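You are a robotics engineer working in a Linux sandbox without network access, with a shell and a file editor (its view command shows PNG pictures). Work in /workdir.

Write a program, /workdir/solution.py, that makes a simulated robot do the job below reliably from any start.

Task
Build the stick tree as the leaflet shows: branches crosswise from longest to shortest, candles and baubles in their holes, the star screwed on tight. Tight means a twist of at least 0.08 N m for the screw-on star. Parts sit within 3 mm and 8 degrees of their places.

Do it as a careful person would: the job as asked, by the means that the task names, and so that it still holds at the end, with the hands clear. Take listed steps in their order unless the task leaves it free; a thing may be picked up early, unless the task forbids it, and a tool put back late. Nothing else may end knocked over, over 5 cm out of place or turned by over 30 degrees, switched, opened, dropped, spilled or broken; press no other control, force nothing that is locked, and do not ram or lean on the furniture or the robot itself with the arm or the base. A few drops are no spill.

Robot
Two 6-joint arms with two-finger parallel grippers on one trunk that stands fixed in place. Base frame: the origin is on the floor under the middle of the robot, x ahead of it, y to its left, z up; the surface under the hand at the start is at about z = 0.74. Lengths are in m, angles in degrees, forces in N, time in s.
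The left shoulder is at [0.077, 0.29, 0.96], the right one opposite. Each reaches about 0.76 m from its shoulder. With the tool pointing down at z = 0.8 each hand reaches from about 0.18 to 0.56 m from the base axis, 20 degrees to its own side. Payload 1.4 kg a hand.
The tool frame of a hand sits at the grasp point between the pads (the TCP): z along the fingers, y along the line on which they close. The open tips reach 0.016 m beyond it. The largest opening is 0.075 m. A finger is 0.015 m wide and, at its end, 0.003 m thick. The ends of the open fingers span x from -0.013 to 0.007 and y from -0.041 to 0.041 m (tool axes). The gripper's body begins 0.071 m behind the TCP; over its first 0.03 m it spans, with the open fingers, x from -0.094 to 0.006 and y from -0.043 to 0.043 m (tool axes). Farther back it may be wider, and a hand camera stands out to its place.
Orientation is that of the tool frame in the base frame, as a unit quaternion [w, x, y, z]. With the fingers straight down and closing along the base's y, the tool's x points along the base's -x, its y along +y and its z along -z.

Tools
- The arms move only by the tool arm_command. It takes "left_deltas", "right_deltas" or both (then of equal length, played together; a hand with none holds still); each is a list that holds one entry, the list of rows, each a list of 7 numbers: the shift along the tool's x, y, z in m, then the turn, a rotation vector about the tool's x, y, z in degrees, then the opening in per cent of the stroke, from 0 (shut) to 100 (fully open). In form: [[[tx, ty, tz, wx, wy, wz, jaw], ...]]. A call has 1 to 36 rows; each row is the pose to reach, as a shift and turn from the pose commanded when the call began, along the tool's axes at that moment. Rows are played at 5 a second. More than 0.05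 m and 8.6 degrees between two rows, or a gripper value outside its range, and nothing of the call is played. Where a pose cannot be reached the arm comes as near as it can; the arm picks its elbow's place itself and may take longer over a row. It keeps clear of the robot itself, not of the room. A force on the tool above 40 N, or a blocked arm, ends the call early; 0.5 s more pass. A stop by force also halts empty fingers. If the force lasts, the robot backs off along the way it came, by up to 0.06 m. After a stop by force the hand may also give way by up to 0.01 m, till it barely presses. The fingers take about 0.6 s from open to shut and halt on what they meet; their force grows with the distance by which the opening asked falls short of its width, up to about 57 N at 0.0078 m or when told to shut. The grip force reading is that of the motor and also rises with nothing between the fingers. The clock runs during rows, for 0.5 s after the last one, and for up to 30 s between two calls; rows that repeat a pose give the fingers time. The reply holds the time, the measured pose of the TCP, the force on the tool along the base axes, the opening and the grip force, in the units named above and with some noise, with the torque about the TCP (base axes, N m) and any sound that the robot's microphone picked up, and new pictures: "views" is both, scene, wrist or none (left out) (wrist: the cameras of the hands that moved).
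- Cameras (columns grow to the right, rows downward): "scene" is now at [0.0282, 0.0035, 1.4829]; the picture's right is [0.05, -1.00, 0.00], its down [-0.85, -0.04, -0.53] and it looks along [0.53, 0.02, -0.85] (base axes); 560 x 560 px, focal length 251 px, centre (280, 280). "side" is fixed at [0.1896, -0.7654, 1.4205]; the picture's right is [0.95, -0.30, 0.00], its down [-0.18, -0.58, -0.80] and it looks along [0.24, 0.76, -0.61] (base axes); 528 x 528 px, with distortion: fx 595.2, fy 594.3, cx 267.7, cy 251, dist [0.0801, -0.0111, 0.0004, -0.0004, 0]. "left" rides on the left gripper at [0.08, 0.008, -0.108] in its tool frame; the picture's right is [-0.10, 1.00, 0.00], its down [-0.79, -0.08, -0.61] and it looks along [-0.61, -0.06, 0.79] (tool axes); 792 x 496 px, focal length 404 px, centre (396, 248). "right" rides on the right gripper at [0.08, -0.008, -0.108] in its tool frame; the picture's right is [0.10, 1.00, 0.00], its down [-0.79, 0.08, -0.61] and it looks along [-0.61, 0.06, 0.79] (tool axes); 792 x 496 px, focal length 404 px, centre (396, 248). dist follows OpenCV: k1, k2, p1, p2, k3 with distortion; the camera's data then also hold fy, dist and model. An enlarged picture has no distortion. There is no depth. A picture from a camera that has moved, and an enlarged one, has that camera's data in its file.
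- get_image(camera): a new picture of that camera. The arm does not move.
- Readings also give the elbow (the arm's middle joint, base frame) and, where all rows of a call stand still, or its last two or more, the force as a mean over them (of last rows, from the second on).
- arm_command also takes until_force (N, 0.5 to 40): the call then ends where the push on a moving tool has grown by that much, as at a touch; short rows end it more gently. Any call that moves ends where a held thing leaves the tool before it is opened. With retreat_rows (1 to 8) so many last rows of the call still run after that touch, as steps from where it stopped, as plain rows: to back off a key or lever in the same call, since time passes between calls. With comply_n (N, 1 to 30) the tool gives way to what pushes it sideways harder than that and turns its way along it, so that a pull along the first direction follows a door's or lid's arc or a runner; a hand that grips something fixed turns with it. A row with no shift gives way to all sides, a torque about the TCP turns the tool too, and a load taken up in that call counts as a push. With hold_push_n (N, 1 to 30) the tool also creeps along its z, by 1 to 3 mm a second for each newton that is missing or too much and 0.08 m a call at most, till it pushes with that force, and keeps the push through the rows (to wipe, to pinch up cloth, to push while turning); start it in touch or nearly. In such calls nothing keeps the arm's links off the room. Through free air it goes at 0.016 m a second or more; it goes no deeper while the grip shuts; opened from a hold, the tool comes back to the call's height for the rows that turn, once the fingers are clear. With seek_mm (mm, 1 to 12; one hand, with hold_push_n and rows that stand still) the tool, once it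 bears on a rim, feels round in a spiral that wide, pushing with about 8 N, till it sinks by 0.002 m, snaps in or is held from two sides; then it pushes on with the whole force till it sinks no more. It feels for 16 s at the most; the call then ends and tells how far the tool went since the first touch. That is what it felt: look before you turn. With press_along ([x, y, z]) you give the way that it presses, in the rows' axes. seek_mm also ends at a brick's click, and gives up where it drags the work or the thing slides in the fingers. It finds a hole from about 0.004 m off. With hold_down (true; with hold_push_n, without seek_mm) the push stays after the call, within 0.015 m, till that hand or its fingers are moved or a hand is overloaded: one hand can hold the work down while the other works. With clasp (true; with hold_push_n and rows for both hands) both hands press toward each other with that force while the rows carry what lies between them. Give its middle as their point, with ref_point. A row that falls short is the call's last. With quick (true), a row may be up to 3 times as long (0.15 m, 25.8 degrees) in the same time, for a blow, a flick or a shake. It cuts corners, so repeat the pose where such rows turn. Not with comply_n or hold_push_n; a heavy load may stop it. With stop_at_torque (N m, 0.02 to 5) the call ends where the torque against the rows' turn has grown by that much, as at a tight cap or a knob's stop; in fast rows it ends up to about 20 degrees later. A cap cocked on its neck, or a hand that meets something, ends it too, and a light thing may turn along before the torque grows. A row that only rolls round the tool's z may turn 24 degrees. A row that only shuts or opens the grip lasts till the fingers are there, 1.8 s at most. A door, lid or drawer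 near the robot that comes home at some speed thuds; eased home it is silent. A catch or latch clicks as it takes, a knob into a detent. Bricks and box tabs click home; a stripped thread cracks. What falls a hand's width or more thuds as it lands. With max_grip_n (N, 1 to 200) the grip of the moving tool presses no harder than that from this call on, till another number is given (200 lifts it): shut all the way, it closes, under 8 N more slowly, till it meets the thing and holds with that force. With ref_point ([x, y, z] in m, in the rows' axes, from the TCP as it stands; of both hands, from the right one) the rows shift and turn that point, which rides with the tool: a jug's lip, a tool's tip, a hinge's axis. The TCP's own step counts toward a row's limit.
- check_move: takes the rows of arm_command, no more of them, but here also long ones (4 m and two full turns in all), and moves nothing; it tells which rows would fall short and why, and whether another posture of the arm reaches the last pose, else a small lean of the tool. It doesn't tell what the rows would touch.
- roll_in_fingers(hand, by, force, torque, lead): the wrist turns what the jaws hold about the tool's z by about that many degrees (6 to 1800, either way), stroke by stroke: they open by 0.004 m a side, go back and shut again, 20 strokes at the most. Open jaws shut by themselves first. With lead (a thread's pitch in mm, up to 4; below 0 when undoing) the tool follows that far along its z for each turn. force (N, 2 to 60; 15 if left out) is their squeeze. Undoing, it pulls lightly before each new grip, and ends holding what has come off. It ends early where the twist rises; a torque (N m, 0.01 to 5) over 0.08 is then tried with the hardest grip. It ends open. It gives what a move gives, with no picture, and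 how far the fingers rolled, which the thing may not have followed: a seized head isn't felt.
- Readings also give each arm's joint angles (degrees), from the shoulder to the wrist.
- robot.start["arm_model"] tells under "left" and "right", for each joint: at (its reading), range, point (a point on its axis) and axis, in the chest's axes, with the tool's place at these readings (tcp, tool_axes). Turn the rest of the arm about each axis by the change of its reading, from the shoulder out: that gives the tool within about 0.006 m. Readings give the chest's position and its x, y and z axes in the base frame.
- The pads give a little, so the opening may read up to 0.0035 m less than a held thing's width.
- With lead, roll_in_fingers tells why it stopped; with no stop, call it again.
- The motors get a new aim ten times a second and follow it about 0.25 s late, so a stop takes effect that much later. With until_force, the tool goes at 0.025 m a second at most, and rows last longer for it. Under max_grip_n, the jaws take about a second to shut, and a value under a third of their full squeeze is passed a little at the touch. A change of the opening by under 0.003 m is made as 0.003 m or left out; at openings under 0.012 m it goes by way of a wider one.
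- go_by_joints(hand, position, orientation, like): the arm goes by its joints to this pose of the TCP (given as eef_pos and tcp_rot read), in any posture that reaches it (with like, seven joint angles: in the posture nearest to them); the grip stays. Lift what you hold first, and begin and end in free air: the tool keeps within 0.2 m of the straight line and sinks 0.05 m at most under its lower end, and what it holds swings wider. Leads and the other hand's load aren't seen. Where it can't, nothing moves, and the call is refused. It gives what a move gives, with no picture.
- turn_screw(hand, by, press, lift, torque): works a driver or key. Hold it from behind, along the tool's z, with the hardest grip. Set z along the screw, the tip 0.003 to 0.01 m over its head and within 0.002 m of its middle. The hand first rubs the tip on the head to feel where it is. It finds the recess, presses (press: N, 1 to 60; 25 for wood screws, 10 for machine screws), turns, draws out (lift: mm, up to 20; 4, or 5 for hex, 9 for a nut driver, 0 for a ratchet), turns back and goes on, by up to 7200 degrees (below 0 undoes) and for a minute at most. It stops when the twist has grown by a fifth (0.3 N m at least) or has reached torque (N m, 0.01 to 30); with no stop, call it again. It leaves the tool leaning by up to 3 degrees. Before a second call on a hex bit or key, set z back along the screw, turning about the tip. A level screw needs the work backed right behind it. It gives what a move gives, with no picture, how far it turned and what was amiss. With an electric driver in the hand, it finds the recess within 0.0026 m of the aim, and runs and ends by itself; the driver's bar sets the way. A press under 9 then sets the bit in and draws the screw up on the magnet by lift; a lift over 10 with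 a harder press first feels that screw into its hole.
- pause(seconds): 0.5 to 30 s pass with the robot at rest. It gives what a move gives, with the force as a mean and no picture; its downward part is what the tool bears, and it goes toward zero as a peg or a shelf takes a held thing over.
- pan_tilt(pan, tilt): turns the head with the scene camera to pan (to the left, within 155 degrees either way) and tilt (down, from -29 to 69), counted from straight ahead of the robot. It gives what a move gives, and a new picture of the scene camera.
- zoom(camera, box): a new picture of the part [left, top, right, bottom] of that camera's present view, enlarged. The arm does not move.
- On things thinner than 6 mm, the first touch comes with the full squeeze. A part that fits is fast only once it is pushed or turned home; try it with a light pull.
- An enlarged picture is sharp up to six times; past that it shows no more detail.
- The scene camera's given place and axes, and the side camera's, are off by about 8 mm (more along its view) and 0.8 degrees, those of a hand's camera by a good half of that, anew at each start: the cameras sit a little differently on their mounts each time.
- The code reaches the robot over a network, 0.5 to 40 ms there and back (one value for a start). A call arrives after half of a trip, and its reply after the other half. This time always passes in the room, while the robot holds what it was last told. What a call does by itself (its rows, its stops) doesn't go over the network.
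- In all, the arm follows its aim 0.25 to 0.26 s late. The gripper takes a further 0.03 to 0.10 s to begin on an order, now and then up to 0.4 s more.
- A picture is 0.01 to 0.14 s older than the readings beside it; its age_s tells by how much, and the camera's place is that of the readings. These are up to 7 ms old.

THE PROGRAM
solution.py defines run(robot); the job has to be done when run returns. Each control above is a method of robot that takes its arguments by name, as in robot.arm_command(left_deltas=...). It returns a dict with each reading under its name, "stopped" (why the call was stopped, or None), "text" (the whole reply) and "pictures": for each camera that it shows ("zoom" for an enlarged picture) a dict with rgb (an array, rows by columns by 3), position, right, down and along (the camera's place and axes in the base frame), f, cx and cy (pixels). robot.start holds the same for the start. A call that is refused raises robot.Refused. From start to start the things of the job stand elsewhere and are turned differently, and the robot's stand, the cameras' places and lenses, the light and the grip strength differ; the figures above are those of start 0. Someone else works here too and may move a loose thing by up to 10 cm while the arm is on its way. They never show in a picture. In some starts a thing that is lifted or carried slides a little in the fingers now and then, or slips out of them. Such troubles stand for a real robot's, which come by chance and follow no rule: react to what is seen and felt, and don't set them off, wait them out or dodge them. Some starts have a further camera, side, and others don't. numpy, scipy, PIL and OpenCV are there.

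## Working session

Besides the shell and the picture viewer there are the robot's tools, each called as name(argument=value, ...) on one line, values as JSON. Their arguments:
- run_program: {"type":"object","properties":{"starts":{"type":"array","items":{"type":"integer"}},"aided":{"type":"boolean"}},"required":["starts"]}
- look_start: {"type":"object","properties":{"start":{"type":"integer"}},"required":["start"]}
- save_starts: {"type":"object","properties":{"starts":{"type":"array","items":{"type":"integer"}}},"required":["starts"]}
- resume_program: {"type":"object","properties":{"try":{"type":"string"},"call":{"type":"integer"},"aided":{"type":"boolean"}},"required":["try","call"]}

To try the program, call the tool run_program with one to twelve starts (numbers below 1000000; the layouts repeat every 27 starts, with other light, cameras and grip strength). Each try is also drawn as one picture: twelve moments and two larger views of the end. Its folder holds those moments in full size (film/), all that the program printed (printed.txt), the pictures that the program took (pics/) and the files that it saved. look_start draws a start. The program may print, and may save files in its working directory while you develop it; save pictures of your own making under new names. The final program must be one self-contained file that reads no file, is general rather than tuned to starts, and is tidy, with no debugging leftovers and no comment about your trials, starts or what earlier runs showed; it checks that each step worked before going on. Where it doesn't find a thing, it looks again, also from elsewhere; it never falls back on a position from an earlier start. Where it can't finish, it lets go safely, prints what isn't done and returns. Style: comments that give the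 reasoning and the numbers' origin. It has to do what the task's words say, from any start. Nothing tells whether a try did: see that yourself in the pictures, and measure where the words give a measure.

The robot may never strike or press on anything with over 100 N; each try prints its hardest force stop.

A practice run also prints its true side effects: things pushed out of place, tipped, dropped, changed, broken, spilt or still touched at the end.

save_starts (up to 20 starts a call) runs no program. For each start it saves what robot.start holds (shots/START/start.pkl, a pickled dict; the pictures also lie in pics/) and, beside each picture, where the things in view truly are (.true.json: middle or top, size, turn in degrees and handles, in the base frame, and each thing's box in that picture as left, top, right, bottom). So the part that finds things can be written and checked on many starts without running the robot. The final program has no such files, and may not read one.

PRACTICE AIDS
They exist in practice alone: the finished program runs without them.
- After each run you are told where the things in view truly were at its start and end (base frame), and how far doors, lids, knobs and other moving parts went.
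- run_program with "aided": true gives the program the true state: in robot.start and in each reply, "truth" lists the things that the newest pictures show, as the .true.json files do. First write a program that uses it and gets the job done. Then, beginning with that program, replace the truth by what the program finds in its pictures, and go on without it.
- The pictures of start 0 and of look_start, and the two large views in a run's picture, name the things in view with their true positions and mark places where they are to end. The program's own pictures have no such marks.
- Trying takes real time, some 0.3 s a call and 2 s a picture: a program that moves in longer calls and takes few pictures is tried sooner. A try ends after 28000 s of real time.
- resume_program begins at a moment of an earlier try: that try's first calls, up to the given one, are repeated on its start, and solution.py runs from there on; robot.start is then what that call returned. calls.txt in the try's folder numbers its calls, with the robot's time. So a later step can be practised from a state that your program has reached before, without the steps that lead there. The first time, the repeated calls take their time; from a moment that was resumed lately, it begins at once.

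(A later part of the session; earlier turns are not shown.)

run_program(starts=[119,125,120,124,121,147,151,148,128,129,130,132], aided=true)

```text
start 119: the program ran to its end; ended at 1781 s after 985 calls; force stops 0; side effects: none; picture: runs/040_start119/film.png
truly, at the start (base frame, m): square trunk rod middle [0.524, 0.025, 0.855], turned -90.0 degrees; tree branch middle [0.399, 0.212, 0.759], turned -90.0 degrees; tree branch middle [0.489, -0.147, 0.759], turned -6.0 degrees; tree branch middle [0.253, -0.111, 0.759], turned 87.0 degrees; tree branch middle [0.459, 0.212, 0.759], turned -90.0 degrees; tree branch middle [0.324, 0.232, 0.759], turned -64.0 degrees; tree branch middle [0.355, -0.35, 0.759], turned 73.0 degrees; tree branch middle [0.224, -0.348, 0.758], turned 53.0 degrees; tree branch middle [0.255, 0.086, 0.759], turned 150.0 degrees; wooden candle middle [0.522, 0.115, 0.783], turned -90.0 degrees; wooden candle middle [0.522, -0.215, 0.783], turned -90.0 degrees; wooden candle middle [0.522, 0.17, 0.783], turned -90.0 degrees; wooden candle middle [0.522, -0.27, 0.783], turned -90.0 degrees; wooden bauble middle [0.447, 0.347, 0.764], turned -16.0 degrees; wooden bauble middle [0.546, -0.345, 0.764], turned -70.0 degrees; wooden bauble middle [0.509, 0.362, 0.755], turned 81.0 degrees
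truly, at the end (base frame, m): square trunk rod middle [0.4, -0.051, 0.875], turned -93.0 degrees; tree branch middle [0.4, -0.051, 0.819], turned -90.0 degrees; tree branch middle [0.4, -0.051, 0.839], turned -1.0 degrees; tree branch middle [0.4, -0.051, 0.859], turned 89.0 degrees; tree branch middle [0.4, -0.051, 0.879], turned -2.0 degrees; tree branch middle [0.4, -0.051, 0.899], turned -92.0 degrees; tree branch middle [0.4, -0.051, 0.919], turned -2.0 degrees; tree branch middle [0.4, -0.051, 0.939], turned -92.0 degrees; tree branch middle [0.4, -0.051, 0.959], turned -2.0 degrees; wooden candle middle [0.399, -0.164, 0.848], turned 4.0 degrees; wooden candle middle [0.299, -0.049, 0.868], turned -102.0 degrees; wooden candle middle [0.401, 0.063, 0.848], turned -159.0 degrees; wooden candle middle [0.502, -0.052, 0.868], turned 0.0 degrees; wooden bauble middle [0.349, -0.049, 0.931], turned -23.0 degrees; wooden bauble middle [0.399, -0.115, 0.911], turned 25.0 degrees; wooden bauble middle [0.402, 0.013, 0.911], turned -10.0 degrees
Trouble: the branch 2 slipped out of the fingers.
DONE

start 125: the program ran to its end; ended at 1751 s after 943 calls; force stops 0; side effects: none; picture: runs/040_start125/film.png
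truly, at the start (base frame, m): square trunk rod middle [0.574, 0.025, 0.855], turned -90.0 degrees; tree branch middle [0.449, 0.212, 0.759], turned -90.0 degrees; tree branch middle [0.509, -0.312, 0.759], turned -90.0 degrees; tree branch middle [0.317, -0.298, 0.759], turned 128.0 degrees; tree branch middle [0.507, 0.188, 0.759], turned 82.0 degrees; tree branch middle [0.342, 0.016, 0.759], turned 105.0 degrees; tree branch middle [0.449, -0.312, 0.759], turned -90.0 degrees; tree branch middle [0.307, -0.15, 0.759], turned -41.0 degrees; tree branch middle [0.271, 0.239, 0.757], turned 123.0 degrees; wooden candle middle [0.572, 0.115, 0.783], turned -90.0 degrees; wooden candle middle [0.572, -0.215, 0.783], turned -90.0 degrees; wooden candle middle [0.572, 0.17, 0.783], turned -90.0 degrees; wooden candle middle [0.572, -0.27, 0.783], turned -90.0 degrees; wooden bauble middle [0.405, 0.272, 0.764], turned -144.0 degrees; wooden bauble middle [0.539, -0.139, 0.764], turned 13.0 degrees; wooden bauble middle [0.354, 0.144, 0.764], turned 144.0 degrees
truly, at the end (base frame, m): square trunk rod middle [0.451, -0.049, 0.875], turned -95.0 degrees; tree branch middle [0.451, -0.049, 0.819], turned -92.0 degrees; tree branch middle [0.451, -0.049, 0.839], turned 178.0 degrees; tree branch middle [0.451, -0.049, 0.859], turned 87.0 degrees; tree branch middle [0.451, -0.049, 0.879], turned 177.0 degrees; tree branch middle [0.451, -0.049, 0.899], turned 87.0 degrees; tree branch middle [0.451, -0.049, 0.919], turned 177.0 degrees; tree branch middle [0.451, -0.049, 0.939], turned 87.0 degrees; tree branch middle [0.451, -0.049, 0.959], turned -3.0 degrees; wooden candle middle [0.447, -0.163, 0.848], turned -1.0 degrees; wooden candle middle [0.349, -0.045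, 0.868], turned -103.0 degrees; wooden candle middle [0.454, 0.065, 0.848], turned -161.0 degrees; wooden candle middle [0.552, -0.053, 0.868], turned -7.0 degrees; wooden bauble middle [0.454, 0.015, 0.911], turned 130.0 degrees; wooden bauble middle [0.448, -0.113, 0.911], turned 38.0 degrees; wooden bauble middle [0.502, -0.052, 0.931], turned 164.0 degrees
Trouble: the bauble sits badly in the fingers.
DONE

start 120: the program ran to its end; ended at 1868 s after 1023 calls; force stops 0; side effects: none; picture: runs/040_start120/film.png
truly, at the start (base frame, m): square trunk rod middle [0.574, 0.075, 0.855], turned -90.0 degrees; tree branch middle [0.314, 0.001, 0.759], turned 77.0 degrees; tree branch middle [0.509, -0.262, 0.759], turned -90.0 degrees; tree branch middle [0.389, -0.262, 0.759], turned -90.0 degrees; tree branch middle [0.474, 0.391, 0.759], turned 74.0 degrees; tree branch middle [0.33, 0.223, 0.759], turned -118.0 degrees; tree branch middle [0.282, -0.309, 0.759], turned 59.0 degrees; tree branch middle [0.304, -0.188, 0.759], turned -159.0 degrees; tree branch middle [0.546, 0.409, 0.757], turned -80.0 degrees; wooden candle middle [0.572, 0.165, 0.783], turned -90.0 degrees; wooden candle middle [0.572, -0.165, 0.783], turned -90.0 degrees; wooden candle middle [0.572, 0.22, 0.783], turned -90.0 degrees; wooden candle middle [0.572, -0.22, 0.783], turned -90.0 degrees; wooden bauble middle [0.363, 0.382, 0.764], turned -115.0 degrees; wooden bauble middle [0.445, -0.115, 0.764], turned 173.0 degrees; wooden bauble middle [0.532, 0.029, 0.764], turned 146.0 degrees
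truly, at the end (base frame, m): square trunk rod middle [0.449, 0.001, 0.875], turned -94.0 degrees; tree branch middle [0.449, 0.001, 0.819], turned 89.0 degrees; tree branch middle [0.449, 0.001, 0.839], turned 178.0 degrees; tree branch middle [0.449, 0.001, 0.859], turned -92.0 degrees; tree branch middle [0.449, 0.001, 0.879], turned -2.0 degrees; tree branch middle [0.449, 0.001, 0.899], turned -92.0 degrees; tree branch middle [0.449, 0.001, 0.919], turned -2.0 degrees; tree branch middle [0.449, 0.001, 0.939], turned -92.0 degrees; tree branch middle [0.449, 0.001, 0.959], turned 178.0 degrees; wooden candle middle [0.55, -0.003, 0.868], turned -165.0 degrees; wooden candle middle [0.447, -0.113, 0.848], turned -17.0 degrees; wooden candle middle [0.45, 0.115, 0.848], turned -168.0 degrees; wooden candle middle [0.347, 0.004, 0.868], turned -109.0 degrees; wooden bauble middle [0.398, 0.002, 0.931], turned -167.0 degrees; wooden bauble middle [0.447, -0.063, 0.911], turned -129.0 degrees; wooden bauble middle [0.451, 0.065, 0.911], turned 38.0 degrees
Trouble: the bauble has slid in the fingers.
DONE

start 124: the program ran to its end; ended at 1948 s after 1142 calls; force stops 0; side effects: none; picture: runs/040_start124/film.png
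truly, at the start (base frame, m): square trunk rod middle [0.574, 0.125, 0.855], turned -90.0 degrees; tree branch middle [0.449, 0.312, 0.759], turned -90.0 degrees; tree branch middle [0.509, -0.212, 0.759], turned -90.0 degrees; tree branch middle [0.389, -0.212, 0.759], turned -90.0 degrees; tree branch middle [0.509, 0.312, 0.759], turned -90.0 degrees; tree branch middle [0.382, 0.297, 0.759], turned -99.0 degrees; tree branch middle [0.449, -0.212, 0.759], turned -90.0 degrees; tree branch middle [0.26, -0.12, 0.75], turned -90.0 degrees; tree branch middle [0.286, 0.174, 0.759], turned 127.0 degrees; wooden candle middle [0.572, 0.215, 0.783], turned -90.0 degrees; wooden candle middle [0.572, -0.115, 0.783], turned -90.0 degrees; wooden candle middle [0.572, 0.27, 0.783], turned -90.0 degrees; wooden candle middle [0.572, -0.17, 0.783], turned -90.0 degrees; wooden bauble middle [0.361, 0.14, 0.764], turned 105.0 degrees; wooden bauble middle [0.556, -0.262, 0.766], turned -123.0 degrees; wooden bauble middle [0.537, 0.17, 0.764], turned -117.0 degrees
truly, at the end (base frame, m): square trunk rod middle [0.45, 0.051, 0.875], turned -94.0 degrees; tree branch middle [0.45, 0.05, 0.819], turned 89.0 degrees; tree branch middle [0.45, 0.051, 0.839], turned 179.0 degrees; tree branch middle [0.45, 0.051, 0.859], turned -92.0 degrees; tree branch middle [0.45, 0.051, 0.879], turned -2.0 degrees; tree branch middle [0.45, 0.051, 0.899], turned 89.0 degrees; tree branch middle [0.45, 0.051, 0.919], turned 178.0 degrees; tree branch middle [0.45, 0.051, 0.939], turned -92.0 degrees; tree branch middle [0.45, 0.051, 0.959], turned 179.0 degrees; wooden candle middle [0.349, 0.053, 0.868], turned -74.0 degrees; wooden candle middle [0.452, 0.164, 0.848], turned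 180.0 degrees; wooden candle middle [0.552, 0.048, 0.868], turned 172.0 degrees; wooden candle middle [0.448, -0.064, 0.848], turned -13.0 degrees; wooden bauble middle [0.399, 0.052, 0.931], turned 119.0 degrees; wooden bauble middle [0.452, 0.115, 0.911], turned 105.0 degrees; wooden bauble middle [0.502, 0.049, 0.931], turned -125.0 degrees
Trouble: the bauble is not where it was.
Trouble: the bauble does not find its hole.
Trouble: the bauble sits badly in the fingers.
DONE

start 121: the program ran to its end; ended at 3787 s after 1924 calls; force stops 0; side effects: none; picture: runs/040_start121/film.png
truly, at the start (base frame, m): square trunk rod middle [0.524, 0.075, 0.855], turned -90.0 degrees; tree branch middle [0.359, 0.383, 0.759], turned -178.0 degrees; tree branch middle [0.454, -0.118, 0.759], turned 3.0 degrees; tree branch middle [0.339, -0.262, 0.759], turned -90.0 degrees; tree branch middle [0.459, 0.262, 0.759], turned -90.0 degrees; tree branch middle [0.278, 0.138, 0.759], turned -50.0 degrees; tree branch middle [0.399, -0.262, 0.759], turned -90.0 degrees; tree branch middle [0.284, -0.107, 0.759], turned 106.0 degrees; tree branch middle [0.27, -0.001, 0.759], turned 84.0 degrees; wooden candle middle [0.522, 0.165, 0.783], turned -90.0 degrees; wooden candle middle [0.522, -0.165, 0.783], turned -90.0 degrees; wooden candle middle [0.522, 0.22, 0.783], turned -90.0 degrees; wooden candle middle [0.522, -0.22, 0.783], turned -90.0 degrees; wooden bauble middle [0.352, 0.256, 0.764], turned 81.0 degrees; wooden bauble middle [0.5, -0.263, 0.764], turned 105.0 degrees; wooden bauble middle [0.396, 0.281, 0.764], turned 14.0 degrees
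truly, at the end (base frame, m): square trunk rod middle [0.4, 0.001, 0.875], turned -94.0 degrees; tree branch middle [0.4, 0.001, 0.819], turned 89.0 degrees; tree branch middle [0.4, 0.001, 0.839], turned -2.0 degrees; tree branch middle [0.4, 0.001, 0.859], turned -92.0 degrees; tree branch middle [0.4, 0.001, 0.879], turned -3.0 degrees; tree branch middle [0.4, 0.001, 0.899], turned -93.0 degrees; tree branch middle [0.4, 0.001, 0.919], turned 177.0 degrees; tree branch middle [0.4, 0.001, 0.939], turned 87.0 degrees; tree branch middle [0.4, 0.001, 0.959], turned 177.0 degrees; wooden candle middle [0.403, 0.115, 0.848], turned -166.0 degrees; wooden candle middle [0.397, -0.113, 0.848], turned -16.0 degrees; wooden candle middle [0.299, 0.005, 0.868], turned -82.0 degrees; wooden candle middle [0.501, -0.002, 0.868], turned -15.0 degrees; wooden bauble middle [0.397, -0.063, 0.911], turned 51.0 degrees; wooden bauble middle [0.349, 0.004, 0.931], turned 99.0 degrees; wooden bauble middle [0.403, 0.065, 0.911], turned -78.0 degrees
Trouble: the star is not where it was.
Trouble: the branch 1 stays out of reach.
Trouble: the branch 1 stays out of reach.
Trouble: the branch 1 stays out of reach.
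Trouble: the branch 1 stays out of reach.
Trouble: the branch 1 stays out of reach.
DONE

start 147: the program ran to its end; ended at 1890 s after 1039 calls; force stops 0; side effects: none; picture: runs/040_start147/film.png
truly, at the start (base frame, m): square trunk rod middle [0.574, 0.075, 0.855], turned -90.0 degrees; tree branch middle [0.314, 0.001, 0.759], turned 77.0 degrees; tree branch middle [0.509, -0.262, 0.759], turned -90.0 degrees; tree branch middle [0.389, -0.262, 0.759], turned -90.0 degrees; tree branch middle [0.474, 0.391, 0.759], turned 74.0 degrees; tree branch middle [0.33, 0.223, 0.759], turned -118.0 degrees; tree branch middle [0.282, -0.309, 0.759], turned 59.0 degrees; tree branch middle [0.304, -0.188, 0.759], turned -159.0 degrees; tree branch middle [0.546, 0.409, 0.757], turned -80.0 degrees; wooden candle middle [0.572, 0.165, 0.783], turned -90.0 degrees; wooden candle middle [0.572, -0.165, 0.783], turned -90.0 degrees; wooden candle middle [0.572, 0.22, 0.783], turned -90.0 degrees; wooden candle middle [0.572, -0.22, 0.783], turned -90.0 degrees; wooden bauble middle [0.363, 0.382, 0.764], turned -115.0 degrees; wooden bauble middle [0.445, -0.115, 0.764], turned 172.0 degrees; wooden bauble middle [0.532, 0.029, 0.764], turned 145.0 degrees
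truly, at the end (base frame, m): square trunk rod middle [0.451, 0.0, 0.875], turned -93.0 degrees; tree branch middle [0.451, 0.0, 0.819], turned 90.0 degrees; tree branch middle [0.451, 0.0, 0.839], turned 179.0 degrees; tree branch middle [0.451, 0.0, 0.859], turned -91.0 degrees; tree branch middle [0.451, 0.0, 0.879], turned -1.0 degrees; tree branch middle [0.451, 0.0, 0.899], turned -91.0 degrees; tree branch middle [0.451, 0.0, 0.919], turned -2.0 degrees; tree branch middle [0.451, 0.0, 0.939], turned -92.0 degrees; tree branch middle [0.451, 0.0, 0.959], turned 178.0 degrees; wooden candle middle [0.45, -0.114, 0.848], turned -78.0 degrees; wooden candle middle [0.552, -0.001, 0.868], turned -21.0 degrees; wooden candle middle [0.451, 0.114, 0.848], turned -172.0 degrees; wooden candle middle [0.349, 0.002, 0.868], turned -103.0 degrees; wooden bauble middle [0.4, 0.001, 0.931], turned -167.0 degrees; wooden bauble middle [0.453, 0.064, 0.911], turned -166.0 degrees; wooden bauble middle [0.449, -0.064, 0.911], turned 176.0 degrees
DONE

start 151: the program ran to its end; ended at 1887 s after 1075 calls; force stops 0; side effects: none; picture: runs/040_start151/film.png
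truly, at the start (base frame, m): square trunk rod middle [0.574, 0.125, 0.855], turned -90.0 degrees; tree branch middle [0.449, 0.312, 0.759], turned -90.0 degrees; tree branch middle [0.509, -0.212, 0.759], turned -90.0 degrees; tree branch middle [0.389, -0.212, 0.759], turned -90.0 degrees; tree branch middle [0.509, 0.312, 0.759], turned -90.0 degrees; tree branch middle [0.382, 0.297, 0.759], turned -99.0 degrees; tree branch middle [0.449, -0.212, 0.759], turned -90.0 degrees; tree branch middle [0.26, -0.12, 0.75], turned -90.0 degrees; tree branch middle [0.286, 0.174, 0.759], turned 127.0 degrees; wooden candle middle [0.572, 0.215, 0.783], turned -90.0 degrees; wooden candle middle [0.572, -0.115, 0.783], turned -90.0 degrees; wooden candle middle [0.572, 0.27, 0.783], turned -90.0 degrees; wooden candle middle [0.572, -0.17, 0.783], turned -90.0 degrees; wooden bauble middle [0.361, 0.14, 0.764], turned 105.0 degrees; wooden bauble middle [0.556, -0.262, 0.766], turned -123.0 degrees; wooden bauble middle [0.537, 0.17, 0.764], turned -117.0 degrees
truly, at the end (base frame, m): square trunk rod middle [0.449, 0.051, 0.875], turned -94.0 degrees; tree branch middle [0.449, 0.051, 0.819], turned 88.0 degrees; tree branch middle [0.449, 0.051, 0.839], turned 179.0 degrees; tree branch middle [0.449, 0.051, 0.859], turned -92.0 degrees; tree branch middle [0.449, 0.051, 0.879], turned -2.0 degrees; tree branch middle [0.449, 0.051, 0.899], turned 90.0 degrees; tree branch middle [0.449, 0.051, 0.919], turned 180.0 degrees; tree branch middle [0.449, 0.051, 0.939], turned -90.0 degrees; tree branch middle [0.449, 0.051, 0.959], turned 180.0 degrees; wooden candle middle [0.348, 0.053, 0.868], turned -78.0 degrees; wooden candle middle [0.452, 0.165, 0.848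], turned 177.0 degrees; wooden candle middle [0.551, 0.048, 0.868], turned 172.0 degrees; wooden candle middle [0.446, -0.063, 0.848], turned -20.0 degrees; wooden bauble middle [0.501, 0.051, 0.931], turned 104.0 degrees; wooden bauble middle [0.398, 0.051, 0.931], turned 108.0 degrees; wooden bauble middle [0.449, 0.115, 0.911], turned -146.0 degrees
Trouble: the star slipped out of the fingers.
Trouble: the branch 4 is not where it was.
Trouble: the bauble sits badly in the fingers.
DONE

start 148: the program ran to its end; ended at 1873 s after 1037 calls; force stops 0; side effects: none; picture: runs/040_start148/film.png
truly, at the start (base frame, m): square trunk rod middle [0.524, 0.075, 0.855], turned -90.0 degrees; tree branch middle [0.359, 0.383, 0.759], turned -178.0 degrees; tree branch middle [0.454, -0.118, 0.759], turned 3.0 degrees; tree branch middle [0.339, -0.262, 0.759], turned -90.0 degrees; tree branch middle [0.459, 0.262, 0.759], turned -90.0 degrees; tree branch middle [0.278, 0.138, 0.759], turned -50.0 degrees; tree branch middle [0.399, -0.262, 0.759], turned -90.0 degrees; tree branch middle [0.284, -0.107, 0.759], turned 106.0 degrees; tree branch middle [0.27, -0.001, 0.759], turned 84.0 degrees; wooden candle middle [0.522, 0.165, 0.783], turned -90.0 degrees; wooden candle middle [0.522, -0.165, 0.783], turned -90.0 degrees; wooden candle middle [0.522, 0.22, 0.783], turned -90.0 degrees; wooden candle middle [0.522, -0.22, 0.783], turned -90.0 degrees; wooden bauble middle [0.352, 0.256, 0.764], turned 81.0 degrees; wooden bauble middle [0.5, -0.263, 0.764], turned 105.0 degrees; wooden bauble middle [0.396, 0.281, 0.764], turned 14.0 degrees
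truly, at the end (base frame, m): square trunk rod middle [0.399, 0.001, 0.875], turned -93.0 degrees; tree branch middle [0.399, 0.001, 0.819], turned 90.0 degrees; tree branch middle [0.399, 0.001, 0.839], turned 179.0 degrees; tree branch middle [0.399, 0.001, 0.859], turned -92.0 degrees; tree branch middle [0.399, 0.001, 0.879], turned -2.0 degrees; tree branch middle [0.399, 0.001, 0.899], turned -92.0 degrees; tree branch middle [0.399, 0.001, 0.919], turned 178.0 degrees; tree branch middle [0.399, 0.001, 0.939], turned 88.0 degrees; tree branch middle [0.399, 0.001, 0.959], turned 178.0 degrees; wooden candle middle [0.4, 0.115, 0.848], turned -169.0 degrees; wooden candle middle [0.501, -0.002, 0.868], turned -24.0 degrees; wooden candle middle [0.298, 0.003, 0.868], turned -78.0 degrees; wooden candle middle [0.399, -0.113, 0.848], turned -24.0 degrees; wooden bauble middle [0.401, 0.065, 0.911], turned 33.0 degrees; wooden bauble middle [0.398, -0.063, 0.911], turned -167.0 degrees; wooden bauble middle [0.348, 0.003, 0.931], turned 15.0 degrees
Trouble: the branch 1 sits badly in the fingers.
Trouble: there is no place for the branch 1.
Trouble: the branch 6 slipped out of the fingers.
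DONE

start 128: the program ran to its end; ended at 1634 s after 931 calls; force stops 0; side effects: none; picture: runs/040_start128/film.png
truly, at the start (base frame, m): square trunk rod middle [0.524, 0.125, 0.855], turned -90.0 degrees; tree branch middle [0.214, 0.287, 0.756], turned -95.0 degrees; tree branch middle [0.201, -0.221, 0.75], turned 88.0 degrees; tree branch middle [0.339, -0.212, 0.759], turned -90.0 degrees; tree branch middle [0.459, 0.312, 0.759], turned -90.0 degrees; tree branch middle [0.287, 0.329, 0.759], turned 96.0 degrees; tree branch middle [0.45, -0.275, 0.759], turned -91.0 degrees; tree branch middle [0.442, -0.117, 0.759], turned -143.0 degrees; tree branch middle [0.39, 0.394, 0.759], turned -134.0 degrees; wooden candle middle [0.522, 0.215, 0.783], turned -90.0 degrees; wooden candle middle [0.522, -0.115, 0.783], turned -90.0 degrees; wooden candle middle [0.522, 0.27, 0.783], turned -90.0 degrees; wooden candle middle [0.522, -0.17, 0.783], turned -90.0 degrees; wooden bauble middle [0.36, 0.159, 0.764], turned -84.0 degrees; wooden bauble middle [0.444, -0.181, 0.764], turned -88.0 degrees; wooden bauble middle [0.356, 0.308, 0.764], turned 77.0 degrees
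truly, at the end (base frame, m): square trunk rod middle [0.399, 0.051, 0.875], turned -94.0 degrees; tree branch middle [0.399, 0.051, 0.819], turned 89.0 degrees; tree branch middle [0.399, 0.051, 0.839], turned 178.0 degrees; tree branch middle [0.399, 0.051, 0.859], turned -92.0 degrees; tree branch middle [0.399, 0.051, 0.879], turned -2.0 degrees; tree branch middle [0.399, 0.051, 0.899], turned 88.0 degrees; tree branch middle [0.399, 0.051, 0.919], turned 178.0 degrees; tree branch middle [0.399, 0.051, 0.939], turned -92.0 degrees; tree branch middle [0.399, 0.051, 0.959], turned 178.0 degrees; wooden candle middle [0.297, 0.054, 0.868], turned -78.0 degrees; wooden candle middle [0.401, 0.165, 0.848], turned 176.0 degrees; wooden candle middle [0.5, 0.048, 0.868], turned -177.0 degrees; wooden candle middle [0.397, -0.063, 0.848], turned -16.0 degrees; wooden bauble middle [0.397, -0.013, 0.911], turned -37.0 degrees; wooden bauble middle [0.347, 0.053, 0.931], turned -117.0 degrees; wooden bauble middle [0.45, 0.049, 0.931], turned 43.0 degrees
DONE

start 129: the program ran to its end; ended at 1774 s after 1008 calls; force stops 0; side effects: none; picture: runs/040_start129/film.png
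truly, at the start (base frame, m): square trunk rod middle [0.524, -0.025, 0.855], turned -90.0 degrees; tree branch middle [0.399, 0.162, 0.759], turned -90.0 degrees; tree branch middle [0.46, -0.383, 0.759], turned -91.0 degrees; tree branch middle [0.339, -0.362, 0.759], turned -90.0 degrees; tree branch middle [0.459, 0.162, 0.759], turned -90.0 degrees; tree branch middle [0.264, -0.052, 0.759], turned 111.0 degrees; tree branch middle [0.231, -0.308, 0.759], turned 66.0 degrees; tree branch middle [0.234, -0.43, 0.759], turned -150.0 degrees; tree branch middle [0.306, 0.268, 0.759], turned 40.0 degrees; wooden candle middle [0.522, 0.065, 0.783], turned -90.0 degrees; wooden candle middle [0.522, -0.265, 0.783], turned -90.0 degrees; wooden candle middle [0.522, 0.12, 0.783], turned -90.0 degrees; wooden candle middle [0.522, -0.32, 0.783], turned -90.0 degrees; wooden bauble middle [0.46, 0.0, 0.764], turned 125.0 degrees; wooden bauble middle [0.557, -0.359, 0.755], turned 108.0 degrees; wooden bauble middle [0.4, -0.004, 0.764], turned -137.0 degrees
truly, at the end (base frame, m): square trunk rod middle [0.401, -0.1, 0.875], turned -93.0 degrees; tree branch middle [0.401, -0.1, 0.819], turned -92.0 degrees; tree branch middle [0.401, -0.1, 0.839], turned -2.0 degrees; tree branch middle [0.401, -0.1, 0.859], turned 87.0 degrees; tree branch middle [0.401, -0.1, 0.879], turned 177.0 degrees; tree branch middle [0.401, -0.099, 0.899], turned 86.0 degrees; tree branch middle [0.401, -0.099, 0.919], turned 176.0 degrees; tree branch middle [0.401, -0.099, 0.939], turned 87.0 degrees; tree branch middle [0.401, -0.099, 0.959], turned -3.0 degrees; wooden candle middle [0.396, -0.214, 0.848], turned 1.0 degrees; wooden candle middle [0.299, -0.096, 0.868], turned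 -95.0 degrees; wooden candle middle [0.405, 0.014, 0.848], turned -156.0 degrees; wooden candle middle [0.502, -0.104, 0.868], turned -7.0 degrees; wooden bauble middle [0.405, -0.035, 0.911], turned 128.0 degrees; wooden bauble middle [0.35, -0.096, 0.931], turned 111.0 degrees; wooden bauble middle [0.397, -0.163, 0.911], turned -74.0 degrees
Trouble: the star is not where it was.
Trouble: the bauble sits badly in the fingers.
DONE

start 130: the program ran to its end; ended at 1687 s after 994 calls; force stops 0; side effects: none; picture: runs/040_start130/film.png
truly, at the start (base frame, m): square trunk rod middle [0.574, 0.125, 0.855], turned -90.0 degrees; tree branch middle [0.449, 0.312, 0.759], turned -90.0 degrees; tree branch middle [0.509, -0.212, 0.759], turned -90.0 degrees; tree branch middle [0.389, -0.212, 0.759], turned -90.0 degrees; tree branch middle [0.509, 0.312, 0.759], turned -90.0 degrees; tree branch middle [0.353, 0.43, 0.759], turned -45.0 degrees; tree branch middle [0.31, -0.202, 0.759], turned 119.0 degrees; tree branch middle [0.334, -0.021, 0.759], turned 123.0 degrees; tree branch middle [0.376, 0.185, 0.759], turned -53.0 degrees; wooden candle middle [0.572, 0.215, 0.783], turned -90.0 degrees; wooden candle middle [0.572, -0.115, 0.783], turned -90.0 degrees; wooden candle middle [0.572, 0.27, 0.783], turned -90.0 degrees; wooden candle middle [0.572, -0.17, 0.783], turned -90.0 degrees; wooden bauble middle [0.566, 0.156, 0.764], turned 179.0 degrees; wooden bauble middle [0.468, -0.056, 0.764], turned 86.0 degrees; wooden bauble middle [0.505, 0.169, 0.764], turned 179.0 degrees
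truly, at the end (base frame, m): square trunk rod middle [0.449, 0.05, 0.875], turned -94.0 degrees; tree branch middle [0.449, 0.05, 0.819], turned -91.0 degrees; tree branch middle [0.449, 0.05, 0.839], turned 179.0 degrees; tree branch middle [0.449, 0.05, 0.859], turned -91.0 degrees; tree branch middle [0.449, 0.05, 0.879], turned -2.0 degrees; tree branch middle [0.449, 0.051, 0.899], turned -92.0 degrees; tree branch middle [0.449, 0.051, 0.919], turned 178.0 degrees; tree branch middle [0.449, 0.051, 0.939], turned 88.0 degrees; tree branch middle [0.449, 0.051, 0.959], turned -2.0 degrees; wooden candle middle [0.348, 0.052, 0.868], turned -81.0 degrees; wooden candle middle [0.452, 0.165, 0.848], turned -179.0 degrees; wooden candle middle [0.551, 0.048, 0.868], turned -179.0 degrees; wooden candle middle [0.447, -0.064, 0.848], turned -14.0 degrees; wooden bauble middle [0.451, 0.114, 0.911], turned 159.0 degrees; wooden bauble middle [0.447, -0.013, 0.911], turned 144.0 degrees; wooden bauble middle [0.501, 0.049, 0.931], turned 162.0 degrees
DONE

start 132: the program ran to its end; ended at 1770 s after 954 calls; force stops 0; side effects: none; picture: runs/040_start132/film.png
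truly, at the start (base frame, m): square trunk rod middle [0.574, 0.125, 0.855], turned -90.0 degrees; tree branch middle [0.449, 0.312, 0.759], turned -90.0 degrees; tree branch middle [0.509, -0.212, 0.759], turned -90.0 degrees; tree branch middle [0.305, -0.024, 0.759], turned 60.0 degrees; tree branch middle [0.516, 0.374, 0.759], turned -96.0 degrees; tree branch middle [0.327, 0.256, 0.759], turned 92.0 degrees; tree branch middle [0.449, -0.212, 0.759], turned -90.0 degrees; tree branch middle [0.336, -0.248, 0.759], turned -110.0 degrees; tree branch middle [0.371, 0.427, 0.759], turned 173.0 degrees; wooden candle middle [0.572, 0.215, 0.783], turned -90.0 degrees; wooden candle middle [0.572, -0.115, 0.783], turned -90.0 degrees; wooden candle middle [0.572, 0.27, 0.783], turned -90.0 degrees; wooden candle middle [0.572, -0.17, 0.783], turned -90.0 degrees; wooden bauble middle [0.276, 0.203, 0.754], turned -105.0 degrees; wooden bauble middle [0.523, -0.063, 0.764], turned 33.0 degrees; wooden bauble middle [0.483, 0.147, 0.764], turned -43.0 degrees
truly, at the end (base frame, m): square trunk rod middle [0.449, 0.05, 0.875], turned -95.0 degrees; tree branch middle [0.449, 0.05, 0.819], turned 88.0 degrees; tree branch middle [0.449, 0.05, 0.839], turned 178.0 degrees; tree branch middle [0.449, 0.05, 0.859], turned 87.0 degrees; tree branch middle [0.449, 0.05, 0.879], turned 177.0 degrees; tree branch middle [0.449, 0.05, 0.899], turned 88.0 degrees; tree branch middle [0.449, 0.05, 0.919], turned 178.0 degrees; tree branch middle [0.449, 0.05, 0.939], turned -92.0 degrees; tree branch middle [0.449, 0.05, 0.959], turned 177.0 degrees; wooden candle middle [0.348, 0.054, 0.868], turned -79.0 degrees; wooden candle middle [0.454, 0.164, 0.848], turned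 -174.0 degrees; wooden candle middle [0.551, 0.047, 0.868], turned -179.0 degrees; wooden candle middle [0.445, -0.063, 0.848], turned -16.0 degrees; wooden bauble middle [0.452, 0.114, 0.911], turned -169.0 degrees; wooden bauble middle [0.501, 0.048, 0.931], turned 42.0 degrees; wooden bauble middle [0.447, -0.014, 0.911], turned 135.0 degrees
DONE
```

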